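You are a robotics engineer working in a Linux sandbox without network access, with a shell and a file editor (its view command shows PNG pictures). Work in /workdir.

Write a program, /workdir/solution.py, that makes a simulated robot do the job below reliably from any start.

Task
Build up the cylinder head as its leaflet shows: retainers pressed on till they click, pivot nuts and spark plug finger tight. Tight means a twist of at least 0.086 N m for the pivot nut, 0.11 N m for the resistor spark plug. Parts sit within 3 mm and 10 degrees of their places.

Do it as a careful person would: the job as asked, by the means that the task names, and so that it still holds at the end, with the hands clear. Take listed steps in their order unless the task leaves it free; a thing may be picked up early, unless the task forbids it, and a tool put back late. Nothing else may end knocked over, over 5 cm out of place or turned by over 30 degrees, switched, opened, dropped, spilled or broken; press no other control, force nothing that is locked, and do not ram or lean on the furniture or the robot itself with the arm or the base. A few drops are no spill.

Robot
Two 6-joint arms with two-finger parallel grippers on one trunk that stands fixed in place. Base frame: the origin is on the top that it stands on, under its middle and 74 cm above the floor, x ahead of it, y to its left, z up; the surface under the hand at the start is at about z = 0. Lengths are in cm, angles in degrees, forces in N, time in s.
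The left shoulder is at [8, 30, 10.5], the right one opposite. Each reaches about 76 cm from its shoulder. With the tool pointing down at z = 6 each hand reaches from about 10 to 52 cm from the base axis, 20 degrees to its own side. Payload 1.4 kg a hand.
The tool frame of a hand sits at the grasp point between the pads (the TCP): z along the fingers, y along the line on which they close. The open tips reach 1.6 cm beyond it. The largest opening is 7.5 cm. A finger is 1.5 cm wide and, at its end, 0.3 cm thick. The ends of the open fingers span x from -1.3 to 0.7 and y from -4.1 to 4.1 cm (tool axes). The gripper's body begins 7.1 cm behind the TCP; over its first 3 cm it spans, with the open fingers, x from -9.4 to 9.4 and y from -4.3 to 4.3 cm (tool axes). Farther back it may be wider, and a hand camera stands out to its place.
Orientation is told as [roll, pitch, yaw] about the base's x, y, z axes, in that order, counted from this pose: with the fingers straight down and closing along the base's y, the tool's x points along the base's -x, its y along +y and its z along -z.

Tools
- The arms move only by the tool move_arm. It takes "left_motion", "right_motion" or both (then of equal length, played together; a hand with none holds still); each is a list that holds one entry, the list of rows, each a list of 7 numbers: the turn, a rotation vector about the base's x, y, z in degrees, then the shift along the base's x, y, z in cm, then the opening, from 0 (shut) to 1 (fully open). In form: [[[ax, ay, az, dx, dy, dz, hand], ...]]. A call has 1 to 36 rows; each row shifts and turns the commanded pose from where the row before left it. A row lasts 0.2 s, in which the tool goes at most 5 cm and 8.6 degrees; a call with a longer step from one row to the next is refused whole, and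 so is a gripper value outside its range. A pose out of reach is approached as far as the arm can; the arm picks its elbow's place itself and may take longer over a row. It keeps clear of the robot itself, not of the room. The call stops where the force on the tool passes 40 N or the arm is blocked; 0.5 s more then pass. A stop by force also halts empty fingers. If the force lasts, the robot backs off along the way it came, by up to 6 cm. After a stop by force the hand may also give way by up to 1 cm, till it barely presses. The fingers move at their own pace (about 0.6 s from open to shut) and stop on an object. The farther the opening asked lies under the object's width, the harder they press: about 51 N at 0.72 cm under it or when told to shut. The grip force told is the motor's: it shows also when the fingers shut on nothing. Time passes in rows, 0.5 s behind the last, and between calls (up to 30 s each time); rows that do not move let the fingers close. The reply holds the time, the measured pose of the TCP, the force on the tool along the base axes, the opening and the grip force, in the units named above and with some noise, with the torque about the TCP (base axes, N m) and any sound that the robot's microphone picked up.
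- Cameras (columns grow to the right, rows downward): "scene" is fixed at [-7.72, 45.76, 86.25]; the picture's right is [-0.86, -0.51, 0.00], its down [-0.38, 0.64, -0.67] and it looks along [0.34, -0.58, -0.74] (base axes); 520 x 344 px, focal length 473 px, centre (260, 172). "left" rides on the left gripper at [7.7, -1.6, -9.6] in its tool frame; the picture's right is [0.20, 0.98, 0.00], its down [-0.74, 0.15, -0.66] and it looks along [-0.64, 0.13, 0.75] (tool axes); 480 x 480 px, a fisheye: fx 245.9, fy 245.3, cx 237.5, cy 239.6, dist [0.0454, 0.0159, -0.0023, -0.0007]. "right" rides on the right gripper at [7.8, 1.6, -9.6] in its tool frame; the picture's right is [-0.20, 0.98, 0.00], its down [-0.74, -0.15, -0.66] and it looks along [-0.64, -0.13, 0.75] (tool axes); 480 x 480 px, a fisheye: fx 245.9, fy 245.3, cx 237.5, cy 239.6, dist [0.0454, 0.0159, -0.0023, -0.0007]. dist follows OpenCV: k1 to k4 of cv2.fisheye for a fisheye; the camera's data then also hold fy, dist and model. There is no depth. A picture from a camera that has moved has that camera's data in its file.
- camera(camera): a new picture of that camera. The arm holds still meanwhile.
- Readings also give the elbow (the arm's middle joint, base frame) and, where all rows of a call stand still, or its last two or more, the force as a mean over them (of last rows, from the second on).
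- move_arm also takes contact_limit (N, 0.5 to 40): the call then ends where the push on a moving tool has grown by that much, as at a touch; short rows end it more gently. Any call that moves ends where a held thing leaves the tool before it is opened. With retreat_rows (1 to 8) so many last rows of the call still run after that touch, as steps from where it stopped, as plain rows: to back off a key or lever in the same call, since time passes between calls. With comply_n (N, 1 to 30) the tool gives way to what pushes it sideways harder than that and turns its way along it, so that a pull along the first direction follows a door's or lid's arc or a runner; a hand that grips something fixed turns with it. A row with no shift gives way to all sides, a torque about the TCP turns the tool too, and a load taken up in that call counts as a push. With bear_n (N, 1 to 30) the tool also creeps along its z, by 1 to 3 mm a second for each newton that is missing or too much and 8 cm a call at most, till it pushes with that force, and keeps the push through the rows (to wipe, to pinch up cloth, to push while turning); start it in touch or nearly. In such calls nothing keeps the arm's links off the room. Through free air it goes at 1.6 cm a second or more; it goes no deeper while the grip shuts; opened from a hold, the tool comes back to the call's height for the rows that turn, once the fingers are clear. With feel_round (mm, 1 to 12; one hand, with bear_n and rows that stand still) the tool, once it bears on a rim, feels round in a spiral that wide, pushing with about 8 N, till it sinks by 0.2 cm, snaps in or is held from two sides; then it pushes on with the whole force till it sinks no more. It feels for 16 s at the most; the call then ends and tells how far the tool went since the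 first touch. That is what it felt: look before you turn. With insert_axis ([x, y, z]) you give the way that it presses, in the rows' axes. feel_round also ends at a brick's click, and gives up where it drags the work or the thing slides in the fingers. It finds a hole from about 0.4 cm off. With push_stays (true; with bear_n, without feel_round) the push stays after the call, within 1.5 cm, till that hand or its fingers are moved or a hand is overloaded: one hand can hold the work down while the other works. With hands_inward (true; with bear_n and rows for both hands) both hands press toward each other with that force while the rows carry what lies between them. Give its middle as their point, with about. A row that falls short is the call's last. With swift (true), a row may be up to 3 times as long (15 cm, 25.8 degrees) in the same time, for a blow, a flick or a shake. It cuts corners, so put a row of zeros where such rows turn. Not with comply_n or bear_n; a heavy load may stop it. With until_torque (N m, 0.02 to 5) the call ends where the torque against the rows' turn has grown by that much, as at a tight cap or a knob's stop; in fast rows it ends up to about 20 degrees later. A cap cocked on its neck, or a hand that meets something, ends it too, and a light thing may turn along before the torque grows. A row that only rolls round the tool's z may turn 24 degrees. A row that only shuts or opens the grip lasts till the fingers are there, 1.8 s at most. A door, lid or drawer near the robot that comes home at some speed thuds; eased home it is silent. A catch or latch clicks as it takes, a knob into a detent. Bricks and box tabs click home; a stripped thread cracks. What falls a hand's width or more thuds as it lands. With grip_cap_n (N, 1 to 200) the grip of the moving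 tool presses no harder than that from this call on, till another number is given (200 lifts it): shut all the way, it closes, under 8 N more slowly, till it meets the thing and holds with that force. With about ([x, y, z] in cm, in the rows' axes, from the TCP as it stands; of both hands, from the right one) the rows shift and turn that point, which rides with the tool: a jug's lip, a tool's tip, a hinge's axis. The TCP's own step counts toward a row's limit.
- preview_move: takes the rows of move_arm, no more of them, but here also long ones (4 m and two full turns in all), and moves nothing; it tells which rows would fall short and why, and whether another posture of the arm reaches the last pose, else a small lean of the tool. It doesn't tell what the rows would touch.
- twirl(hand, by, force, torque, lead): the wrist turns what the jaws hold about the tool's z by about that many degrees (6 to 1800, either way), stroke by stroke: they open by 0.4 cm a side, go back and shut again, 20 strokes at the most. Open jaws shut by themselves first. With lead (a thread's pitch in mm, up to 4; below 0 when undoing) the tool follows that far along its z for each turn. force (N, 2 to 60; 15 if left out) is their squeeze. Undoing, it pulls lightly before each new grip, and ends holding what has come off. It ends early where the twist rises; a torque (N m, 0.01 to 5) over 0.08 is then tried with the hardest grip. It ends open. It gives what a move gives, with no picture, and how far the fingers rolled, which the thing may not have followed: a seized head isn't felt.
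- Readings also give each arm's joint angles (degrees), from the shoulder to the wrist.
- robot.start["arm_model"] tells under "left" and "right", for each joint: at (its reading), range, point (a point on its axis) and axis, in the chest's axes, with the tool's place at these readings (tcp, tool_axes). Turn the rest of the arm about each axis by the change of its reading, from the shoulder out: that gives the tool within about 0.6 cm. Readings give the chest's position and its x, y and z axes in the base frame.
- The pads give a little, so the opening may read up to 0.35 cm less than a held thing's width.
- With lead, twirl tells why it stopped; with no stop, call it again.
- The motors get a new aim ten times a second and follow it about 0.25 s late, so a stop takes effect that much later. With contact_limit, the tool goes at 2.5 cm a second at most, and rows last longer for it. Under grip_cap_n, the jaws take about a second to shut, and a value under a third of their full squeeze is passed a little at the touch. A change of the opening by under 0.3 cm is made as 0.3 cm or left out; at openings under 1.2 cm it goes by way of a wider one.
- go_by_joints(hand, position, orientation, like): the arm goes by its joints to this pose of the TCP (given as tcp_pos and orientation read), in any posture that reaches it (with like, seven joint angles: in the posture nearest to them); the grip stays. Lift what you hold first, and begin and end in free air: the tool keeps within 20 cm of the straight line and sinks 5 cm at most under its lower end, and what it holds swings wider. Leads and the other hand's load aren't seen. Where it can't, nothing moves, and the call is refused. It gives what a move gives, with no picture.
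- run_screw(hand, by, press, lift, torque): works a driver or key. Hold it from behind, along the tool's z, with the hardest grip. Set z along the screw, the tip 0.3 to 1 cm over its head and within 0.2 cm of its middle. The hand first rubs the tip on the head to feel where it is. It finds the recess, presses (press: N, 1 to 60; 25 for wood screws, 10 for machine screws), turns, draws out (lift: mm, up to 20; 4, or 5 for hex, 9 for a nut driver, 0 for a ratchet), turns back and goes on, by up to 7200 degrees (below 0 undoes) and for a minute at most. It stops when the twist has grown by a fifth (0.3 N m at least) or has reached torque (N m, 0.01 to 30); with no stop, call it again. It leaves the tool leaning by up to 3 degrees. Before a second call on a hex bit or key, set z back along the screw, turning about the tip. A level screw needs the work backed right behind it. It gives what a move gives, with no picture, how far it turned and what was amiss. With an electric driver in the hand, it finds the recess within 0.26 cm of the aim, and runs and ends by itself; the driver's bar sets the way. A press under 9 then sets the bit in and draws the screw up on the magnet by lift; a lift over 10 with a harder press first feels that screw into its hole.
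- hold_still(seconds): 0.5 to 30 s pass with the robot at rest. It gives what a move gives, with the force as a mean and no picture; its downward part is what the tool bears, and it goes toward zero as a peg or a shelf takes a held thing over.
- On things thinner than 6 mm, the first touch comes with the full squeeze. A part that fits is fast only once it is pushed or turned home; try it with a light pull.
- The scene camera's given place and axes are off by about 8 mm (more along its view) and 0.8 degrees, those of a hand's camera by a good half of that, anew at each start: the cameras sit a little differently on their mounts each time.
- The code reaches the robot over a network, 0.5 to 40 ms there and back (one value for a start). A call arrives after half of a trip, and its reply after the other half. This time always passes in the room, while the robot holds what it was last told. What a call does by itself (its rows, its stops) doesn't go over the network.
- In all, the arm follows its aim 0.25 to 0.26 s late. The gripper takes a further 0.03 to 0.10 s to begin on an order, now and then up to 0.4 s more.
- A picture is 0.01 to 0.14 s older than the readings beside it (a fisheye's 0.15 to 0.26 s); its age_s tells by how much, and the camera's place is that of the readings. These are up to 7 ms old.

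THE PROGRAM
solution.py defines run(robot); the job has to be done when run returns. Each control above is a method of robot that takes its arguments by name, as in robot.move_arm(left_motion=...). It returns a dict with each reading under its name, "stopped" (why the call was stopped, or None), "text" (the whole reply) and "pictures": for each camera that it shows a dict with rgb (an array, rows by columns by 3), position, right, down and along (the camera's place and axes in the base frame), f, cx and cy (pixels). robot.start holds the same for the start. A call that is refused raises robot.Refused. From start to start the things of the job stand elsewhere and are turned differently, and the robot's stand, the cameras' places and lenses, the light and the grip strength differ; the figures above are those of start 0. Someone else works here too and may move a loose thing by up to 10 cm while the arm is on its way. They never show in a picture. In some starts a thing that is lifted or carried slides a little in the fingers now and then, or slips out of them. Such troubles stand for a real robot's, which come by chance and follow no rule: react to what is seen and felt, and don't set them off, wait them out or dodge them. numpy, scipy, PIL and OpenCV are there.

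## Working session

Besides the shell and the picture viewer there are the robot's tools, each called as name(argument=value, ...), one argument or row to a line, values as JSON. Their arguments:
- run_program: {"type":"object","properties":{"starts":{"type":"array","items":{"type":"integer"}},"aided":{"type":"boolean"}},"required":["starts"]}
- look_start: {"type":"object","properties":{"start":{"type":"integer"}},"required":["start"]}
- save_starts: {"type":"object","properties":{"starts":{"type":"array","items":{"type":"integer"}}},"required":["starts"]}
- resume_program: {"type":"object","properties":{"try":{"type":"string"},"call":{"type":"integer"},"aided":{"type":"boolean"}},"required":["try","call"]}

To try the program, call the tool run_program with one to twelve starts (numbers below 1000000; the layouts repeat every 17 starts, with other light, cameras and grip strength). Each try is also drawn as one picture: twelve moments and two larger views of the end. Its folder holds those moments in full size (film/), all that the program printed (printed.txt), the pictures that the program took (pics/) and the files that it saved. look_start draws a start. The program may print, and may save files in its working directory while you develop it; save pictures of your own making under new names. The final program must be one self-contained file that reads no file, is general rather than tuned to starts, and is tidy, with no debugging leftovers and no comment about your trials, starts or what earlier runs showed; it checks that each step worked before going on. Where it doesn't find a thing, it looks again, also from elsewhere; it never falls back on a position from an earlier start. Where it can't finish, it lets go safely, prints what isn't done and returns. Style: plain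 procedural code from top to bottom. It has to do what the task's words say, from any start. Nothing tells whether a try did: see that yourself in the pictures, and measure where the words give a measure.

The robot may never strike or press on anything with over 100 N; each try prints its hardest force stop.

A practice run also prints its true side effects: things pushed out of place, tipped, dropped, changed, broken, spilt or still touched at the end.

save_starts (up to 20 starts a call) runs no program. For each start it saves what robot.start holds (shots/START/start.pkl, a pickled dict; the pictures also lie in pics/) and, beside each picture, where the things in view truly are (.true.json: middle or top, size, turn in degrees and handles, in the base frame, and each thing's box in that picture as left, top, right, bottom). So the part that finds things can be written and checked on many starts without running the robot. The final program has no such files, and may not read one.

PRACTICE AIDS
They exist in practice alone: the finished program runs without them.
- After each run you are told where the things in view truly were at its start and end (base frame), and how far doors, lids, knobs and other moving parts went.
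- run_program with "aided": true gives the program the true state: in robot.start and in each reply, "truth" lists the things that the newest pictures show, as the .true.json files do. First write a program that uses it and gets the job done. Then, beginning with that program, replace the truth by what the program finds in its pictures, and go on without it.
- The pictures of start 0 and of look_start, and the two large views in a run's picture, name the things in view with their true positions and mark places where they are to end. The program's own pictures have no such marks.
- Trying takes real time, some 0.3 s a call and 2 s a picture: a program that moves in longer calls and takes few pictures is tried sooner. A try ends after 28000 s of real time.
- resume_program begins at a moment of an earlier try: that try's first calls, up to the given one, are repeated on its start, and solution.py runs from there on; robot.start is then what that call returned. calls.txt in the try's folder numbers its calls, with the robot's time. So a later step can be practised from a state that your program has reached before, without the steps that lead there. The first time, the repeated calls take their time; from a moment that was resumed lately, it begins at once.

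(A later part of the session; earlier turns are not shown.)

```bash
cd /workdir && cat t_odd.sh; ./t_odd.sh '048_*' 2>&1 | cut -c1-220 | head -90
```

```text
#!/bin/bash
for f in runs/$1/log.txt; do echo "# $f"; awk '/^===/{s=$3" "$4} /-> False|out of reach|REFUSED|thud|left the tool|passed its|blocked|Error|survey \(/{ if ($0 !~ /see_head|travel .* 7.50|screw.*stopped/) print s" "$0}' $f | sed -E 's/ +/ /g; s/hand out of reach, approached as far as the arm can: row [0-9]+ //; s/; the commanded pose is now the measured one//' | cut -c1-${2:-120}; done
# runs/048_start139/log.txt
0 guide [127] see_on_table right guide 25 -> False 0.05 [ 5.75 -10.91 0.8 ] T[9.6, -8.6, 0.8] y-9.0 t0 z[0.0, 1.7] 
0 guide [128] pick right guide {} -> False F [-0.2, -0.5, -1.6] w 3.32 T[9.6, -8.6, 0.8] y-9.0 t0 z[0.0, 1.7] 
0 guide [131] survey (guide) [ 5.75 -10.91 0.8 ] -> None 
8 rocker [596] ! move_arm pick/rise ['stopped in row 5 (right hand): the held thing left the tool']
8 rocker [601] survey (rocker) [25.93 9.8 5.53] -> None 
10 nut [813] see_on_table right nut 25 -> False 0.14 [ 8.83 -10.48 0.75] T[16.0, -27.2, 0.8] y143.0 t90 z[0.0, 1.5] 
10 nut [814] pick right nut {} -> False F [0.2, -1.8, -1.0] w 3.54 T[16.0, -27.2, 0.8] y143.0 t90 z[0.0, 1.5] 
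10 nut [814] survey (nut) [ 8.83 -10.48 0.75] -> None 
# runs/048_start140/log.txt
2 spring [378] survey (spring) [36.55 -4.3 0. ] -> None 
3 retainer [446] ! move_arm pick/rise ['stopped in row 5 (right hand): the held thing left the tool']
3 retainer [451] survey (retainer) [ 19.43 -16.57 5.36] -> None 
11 plug [1138] ! move_arm insert/travel ['stopped in row 7 (right hand): the held thing left the tool']
11 plug [1138] travel right [28.7 -3.92 13.31] -> False NO WAY 
11 plug [1138] insert right [-7.2 0. 7.8] -> False 
11 plug [1152] survey (plug) [ 30.54 -15.26 15.98] -> None 
# runs/048_start141/log.txt
 [102] travel left [21.44 48.38 24. ] -> False NO WAY (5s)
1 spring [214] watch left spring right (-3,0,2.70,5.40) -> False (3s)
7 rocker [528] pick right rocker {} -> False F [0.6, -0.1, -1.1] w 3.1 T[12.1, 0.9, 0.9] y-61.0 t0 z[0.0, 1.7] 
7 rocker [531] see_on_table right rocker 25 -> False 0.14 [17.84 -7.73 0.84] T[12.1, 0.9, 0.9] y-61.0 t0 z[0.0, 1.7] 
7 rocker [532] pick right rocker {} -> False F [1.3, 0.0, -0.3] w 3.1 T[12.1, 0.9, 0.9] y-61.0 t0 z[0.0, 1.7] 
7 rocker [535] survey (rocker) [17.84 -7.73 0.84] -> None 
# runs/048_start142/log.txt
2 spring [187] see_on_table left spring 25 -> False 0.05 [13.52 10.09 1.5 ] T[20.0, 8.2, 1.5] y-136.0 t0 z[0.0, 3.0] 
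2 spring [188] pick left spring {} -> False F [0.6, -1.1, 0.6] w 3.28 T[20.0, 8.2, 1.5] y-136.0 t0 z[0.0, 3.0] 
2 spring [191] survey (spring) [13.52 10.09 1.5 ] -> None 
# runs/048_start143/log.txt
3 retainer [278] pick left retainer {} -> False F [-0.5, 0.1, -0.4] w 3.41 T[22.4, 0.5, 0.5] y-39.0 t0 z[0.0, 0.9] 
4 retainer [335] see_on_table left retainer 25 -> False 0.03 [23.46 9.34 0.45] T[22.4, 0.5, 0.5] y-39.0 t0 z[0.0, 0.9] 
4 retainer [336] pick left retainer {} -> False F [-0.7, 1.9, -0.2] w 3.36 T[22.4, 0.5, 0.5] y-39.0 t0 z[0.0, 0.9] 
4 retainer [339] survey (retainer) [23.46 9.34 0.45] -> None 
# runs/048_start144/log.txt
1 spring [232] pass_gates right [-2.5 -2.1 8.45] True -> False 
1 spring [251] pass_gates right [-2.5 -2.1 8.45] True -> False 
1 spring [262] pass_gates right [-2.5 -2.1 8.45] True -> False 
1 spring [263] insert right [-2.5 -2.1 8.45] -> False (24s)
1 spring [299] pass_gates right [-2.5 -2.1 8.45] True -> False (6s)
1 spring [331] pass_gates right [-2.5 -2.1 8.45] True -> False (7s)
1 spring [363] pass_gates right [-2.5 -2.1 8.45] True -> False (6s)
1 spring [364] insert right [-2.5 -2.1 8.45] -> False (38s)
7 rocker [741] pick right rocker {} -> False F [-0.5, 0.7, -0.3] w 3.1 T[24.3, 14.7, 0.9] y-107.0 t0 z[0.0, 1.7] 
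7 rocker [746] see_on_table left rocker 25 -> False 0.12 [23.39 6.87 0.84] T[24.3, 14.7, 0.9] y-107.0 t0 z[0.0, 1.7] 
7 rocker [747] pick left rocker {} -> False F [0.4, -0.6, -1.3] w 3.24 T[24.3, 14.7, 0.9] y-107.0 t0 z[0.0, 1.7] 
7 rocker [750] survey (rocker) [23.39 6.87 0.84] -> None 
# runs/048_start145/log.txt
1 spring [203] pass_gates right [-2.5 -2.1 8.45] True -> False (3s)
3 retainer [275] see_on_table right retainer 25 -> False 0.11 [39.63 9.4 0.45] T[38.2, 15.0, 0.5] y176.0 t0 z[0.0, 0.9] 
3 retainer [276] pick right retainer {} -> False F [-2.0, -3.6, -0.7] w 3.3 T[38.2, 15.0, 0.5] y176.0 t0 z[0.0, 0.9] 
3 retainer [284] survey (retainer) [39.63 9.4 0.45] -> None 
3 retainer [338] pass_gates left [-2.5 -2.1 11.2] True -> False 
# runs/048_start146/log.txt
1 spring [150] ! move_arm insert/travel ['stopped in row 6 (left hand): the held thing left the tool']
1 spring [150] travel left [33.74 4.52 16.56] -> False NO WAY 
1 spring [150] insert left [-2.5 -2.1 8.45] -> False 
1 spring [164] survey (spring) [42.16 13.65 15.12] -> None 
2 spring [237] see_on_table left spring 25 -> False 0.32 [53.36 5.06 1.5 ] T[54.0, 4.4, 1.0] y103.0 t90 z[-0.5, 2.5] 
2 spring [238] pick left spring {} -> False F [-1.8, 2.0, 0.2] w 3.27 T[54.0, 4.4, 1.0] y103.0 t90 z[-0.5, 2.5] 
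2 spring [263] survey (spring) [53.36 5.06 1.5 ] -> None 
2 spring [270] see_on_table right spring 8 -> False 0.39 [53.31 5.12 1.5 ] T[54.0, 4.4, 1.0] y103.0 t90 z[-0.5, 2.5] 
2 spring [271] pick right spring {} -> False F [-0.8, -0.2, -1.8] w 3.29 T[54.0, 4.4, 1.0] y103.0 t90 z[-0.5, 2.5] (3s)
2 spring [274] survey (spring) [53.31 5.12 1.5 ] -> None 
2 spring [279] see_on_table left spring 25 -> False 0.30 [53.27 5.02 1.5 ] T[54.0, 4.4, 1.0] y103.0 t90 z[-0.5, 2.5] 
2 spring [280] pick left spring {} -> False F [-1.9, 0.9, 0.2] w 3.29 T[54.0, 4.4, 1.0] y103.0 t90 z[-0.5, 2.5] 
2 spring [288] survey (spring) [53.27 5.02 1.5 ] -> None 
2 spring [298] survey (spring) [53.62 5.19 1.1 ] -> None 
2 spring [329] survey (spring) [ 31.8 -40.19 1.65] -> None 
8 rocker [694] ! move_arm set_down/travel ['stopped in row 13 (right hand): the held thing left the tool']
8 rocker [694] travel right [ 22.35 -12.61 5.2 ] -> False NO WAY 
8 rocker [694] set_down right [ 22.05 -12.08 0. ] -> False 
8 rocker [699] survey (rocker) [ 20.16 -16.61 8.6 ] -> None 
8 rocker [747] pass_gates right [ 0. 2.1 12.1] True -> False 
9 nut [796] see_on_table left nut 5 -> False 0.35 [21.42 14.45 0.86] T[22.6, 14.2, 0.8] y-83.0 t90 z[0.0, 1.5] 
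9 nut [797] pick left nut {} -> False F [0.7, 0.5, -1.2] w 2.97 T[22.6, 14.2, 0.8] y-83.0 t90 z[0.0, 1.5] 
9 nut [800] survey (nut) [21.42 14.45 0.75] -> None 
10 nut [958] watch right nut left (-3,0,1.03,2.05) -> False (2s)
# runs/048_start147/log.txt
0 guide [66] see_on_table right guide 25 -> False 0.25 [16.76 -4.92 0.8 ] T[12.1, -3.2, 0.8] y143.0 t0 z[0.0, 1.7] 
0 guide [67] pick right guide {} -> False F [-0.2, -0.7, -0.3] w 7.51 T[12.1, -3.2, 0.8] y143.0 t0 z[0.0, 1.7] 
0 guide [70] survey (guide) [16.76 -4.92 0.8 ] -> None 
4 retainer [324] travel left [ 4.11 13.08 5.33] 3.40 -> False NO WAY (5s)
4 retainer [324] pick left retainer {} -> False F [-1.9, 2.2, -2.1] w 1.15 T[5.1, 12.9, 0.5] y121.0 t0 z[0.0, 0.9] (5s)
8 rocker [552] ! move_arm pick/rise ['stopped in row 5 (left hand): the held thing left the tool']
8 rocker [560] survey (rocker) [19.82 10.25 5.45] -> None 
8 rocker [588] survey (rocker) [20.39 8.49 0.91] -> None 
8 rocker [624] survey (rocker) [ 31.82 -39.85 1.28] -> None 
# runs/048_start148/log.txt
 [84] travel right [ 21.43 -48.4 24. ] -> False NO WAY (6s)
 [84] travel right [ 14.21 -52.56 24. ] -> False NO WAY (7s)
```

```bash
cd /workdir && ls runs/047_start127 | head; ls -la final_047.py solution.py; ls -lad runs/047_start127 runs/047_start138; for d in runs/047_*; do echo "$d calls=$(wc -l < $d/calls.txt) printed=$(wc -c < $d/printed.txt)"; done; ./t_odd.sh '048_*' 2>&1 | cut -c1-200 | tail -n +88; sed -n 1,20p solution.py; tail -60 solution.py
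```

```text
calls.txt
film
film.png
pics
printed.txt
solution.py
-rw-r--r-- 1 agent agent 112955 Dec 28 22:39 final_047.py
-rw-r--r-- 1 agent agent 112955 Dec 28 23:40 solution.py
drwxr-xr-x 4 agent agent 4096 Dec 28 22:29 runs/047_start127
drwxr-xr-x 4 agent agent 4096 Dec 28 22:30 runs/047_start138
runs/047_start127 calls=1034 printed=0
runs/047_start128 calls=1140 printed=0
runs/047_start129 calls=1081 printed=0
runs/047_start130 calls=1000 printed=0
runs/047_start131 calls=1050 printed=0
runs/047_start132 calls=1042 printed=0
runs/047_start133 calls=979 printed=0
runs/047_start134 calls=1058 printed=0
runs/047_start135 calls=1140 printed=0
runs/047_start136 calls=998 printed=0
runs/047_start137 calls=1018 printed=0
runs/047_start138 calls=1019 printed=0
# runs/048_start148/log.txt
 [84] travel right [ 21.43 -48.4 24. ] -> False NO WAY (6s)
 [84] travel right [ 14.21 -52.56 24. ] -> False NO WAY (7s)
 [84] travel right [ 27.75 -40.15 24. ] -> False NO WAY (5s)
 [87] travel right [ 21.43 -48.4 24. ] -> False NO WAY (7s)
 [87] travel right [ 14.21 -52.56 24. ] -> False NO WAY (6s)
 [87] travel right [ 27.75 -40.15 24. ] -> False NO WAY (6s)
2 spring [241] see_on_table right spring 25 -> False 0.12 [47.25 7.18 1.5 ] T[40.1, 14.7, 1.5] y152.0 t0 z[0.0, 3.0] 
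2 spring [242] pick right spring {} -> False F [-0.2, -0.1, 0.4] w 3.31 T[40.1, 14.7, 1.5] y152.0 t0 z[0.0, 3.0] 
2 spring [248] survey (spring) [47.25 7.18 1.5 ] -> None 
# runs/048_start149/log.txt
# runs/048_start150/log.txt
9 nut [549] ! move_arm pick/travel ["right (row 12: the arm would meet the robot's body; short by 0.5 cm and 0.0 degrees
9 nut [550] travel right [ 18.88 -28.1 5.19] 2.93 -> False NO WAY 
9 nut [550] pick right nut {} -> False F [-0.6, -0.2, 0.8] w 2.96 T[12.8, -21.5, 0.8] y2.0 t90 z[0.0, 1.5] 
10 nut [687] see_on_table right nut 25 -> False 0.06 [ 19.02 -26.88 0.75] T[12.8, -21.5, 0.8] y2.0 t90 z[0.0, 1.5] 
10 nut [688] pick right nut {} -> False F [0.6, 0.1, 0.2] w 2.91 T[12.8, -21.5, 0.8] y2.0 t90 z[0.0, 1.5] 
10 nut [689] ! move_arm survey/next_view/travel ["stopped in row 3 (right hand): the arm was blocked (arm near the robot
10 nut [696] survey (nut) [ 19.02 -26.88 0.75] -> None 
"""Builds up the cylinder head as its leaflet shows.

The hand cameras find the head, calibrate both arms on it and survey the table. Each part is then fetched, turned
over or handed across by way of the table where need be, lowered onto its place while the other hand watches,
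pressed or screwed home, and checked.

Lengths are in cm and angles in degrees. A pose is a 4 x 4 matrix.
"""
from functools import lru_cache
from itertools import product

import cv2
import numpy as np
from numpy.linalg import inv, norm
from scipy.spatial import ConvexHull, cKDTree
from scipy.spatial.transform import Rotation

HANDS = ("left", "right")
LEAST_BEND = 3  # of an elbow
JOB = {}
        cost, lean, first, span, hand = min((*choose_turn(hand, thing), hand) for hand in HANDS)
        if cost == np.inf:
            return False
        if screw(hand, thing, lean, first, span):
            thing["on_head"] = at(z=PARTS[thing["kind"]]["tight"] - thing["on_head"][2, 3]) @ thing["on_head"]
            if seated(hand, thing, False, True):
                return True
        shun(hand, head_pose() @ turning_pose(thing, first - span / 2, lean))
    return False


def fasten(hand, thing, place):
    """Presses a seated retainer home or screws a nut or the plug down. Other parts just rest."""
    if thing["kind"] == "retainer":
        return press(hand, place) or press(other_than(hand), place)
    return "tight" not in PARTS[thing["kind"]] or tighten(thing)


def fit_part(kind, place):
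    """One step of the leaflet. True once it is done."""
    for hand in HANDS:
        ARM[hand]["shunned"] = []
    for attempt in range(10):
        hand = fetch(kind, place)
        if hand is None:
            return False
        thing, seat = ARM[hand]["held"], choose_seat(hand, place)
        if seat is not None and insert(hand, seat):
            if fasten(hand, thing, place):
                return True
            if seated(hand, thing, False, False):
                return False
            lose(thing, middle_of(thing), fallen=True)
        elif seat is not None and holds(hand):
            shun(hand, head_pose() @ seat @ inv(thing["in_hand"]))
        if attempt % 2 or seat is None or not holds(hand):
            empty_hand(hand)
    return False


def find_all():
    """Finds the head, the stand and the loose parts. False if the head or the stand isn't found."""
    views = find_head()
    if not views or not find_stand(views):
        return False
    survey(PARTS, head_pose()[:3, 3], views)
    return True


def run(robot):
    steps = [(kind, place) for kind, part in PARTS.items() for place in part["places"]]
    begin(robot)
    if find_all():
        while steps and fit_part(*steps[0]):
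            steps.pop(0)
    for hand in HANDS:
        empty_hand(hand)
        park(hand)
    if steps:
        print("Not done:", ", ".join(PARTS[kind]["name"] for kind, _ in steps))
```

```bash
cd /workdir && for d in runs/047_*; do cmp -s $d/solution.py solution.py && echo "$d identical" || echo "$d DIFFERS"; done; grep -n "blocked" runs/048_*/log.txt runs/046_*/log.txt | cut -c1-420; echo; grep -n -B3 -A6 "arm was blocked" runs/048_start150/log.txt | cut -c1-330
```

```text
runs/047_start127 identical
runs/047_start128 identical
runs/047_start129 identical
runs/047_start130 identical
runs/047_start131 identical
runs/047_start132 identical
runs/047_start133 identical
runs/047_start134 identical
runs/047_start135 identical
runs/047_start136 identical
runs/047_start137 identical
runs/047_start138 identical
runs/048_start150/log.txt:224:[689]    ! move_arm survey/next_view/travel ["stopped in row 3 (right hand): the arm was blocked (arm near the robot's body); the commanded pose is now the measured one"]

221-[683] choose_move nut (0,2.10) -> (9.14,right,{},None) at [ 19.02 -26.88   0.75] lean 35 skew 0.0 w 1.73 
222-[687]   see_on_table right nut 25 -> False 0.06 [ 19.02 -26.88   0.75] T[12.8, -21.5, 0.8] y2.0 t90 z[0.0, 1.5] 
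223-[688] pick right nut {} -> False F [0.6, 0.1, 0.2] w 2.91 T[12.8, -21.5, 0.8] y2.0 t90 z[0.0, 1.5] 
224:[689]    ! move_arm survey/next_view/travel ["stopped in row 3 (right hand): the arm was blocked (arm near the robot's body); the commanded pose is now the measured one"]
225-[689]   travel right [ 23.04 -27.25  11.33] 7.50 -> False NO WAY 
226-[696] survey (nut) [ 19.02 -26.88   0.75] -> None 
227-      plug [ 31.01 -25.51   0.97] 1.59 T[31.6, -24.7, 0.9] y-103.0 t92 z[-0.1, 2.0]
228-      nut [ 12.11 -21.71   0.75] 1.63 T[12.8, -21.5, 0.8] y2.0 t90 z[0.0, 1.5] 
229-[696] choose_move nut (0,2.10) -> (17.92,right,{},[ 32.59 -43.02   0.75]) at [ 12.11 -21.71   0.75] lean 36 skew 2.0 w 2.36 (3s)
230-[699]   see_on_table right nut 25 -> True 0.76 [ 12.23 -21.68   0.75] 
```

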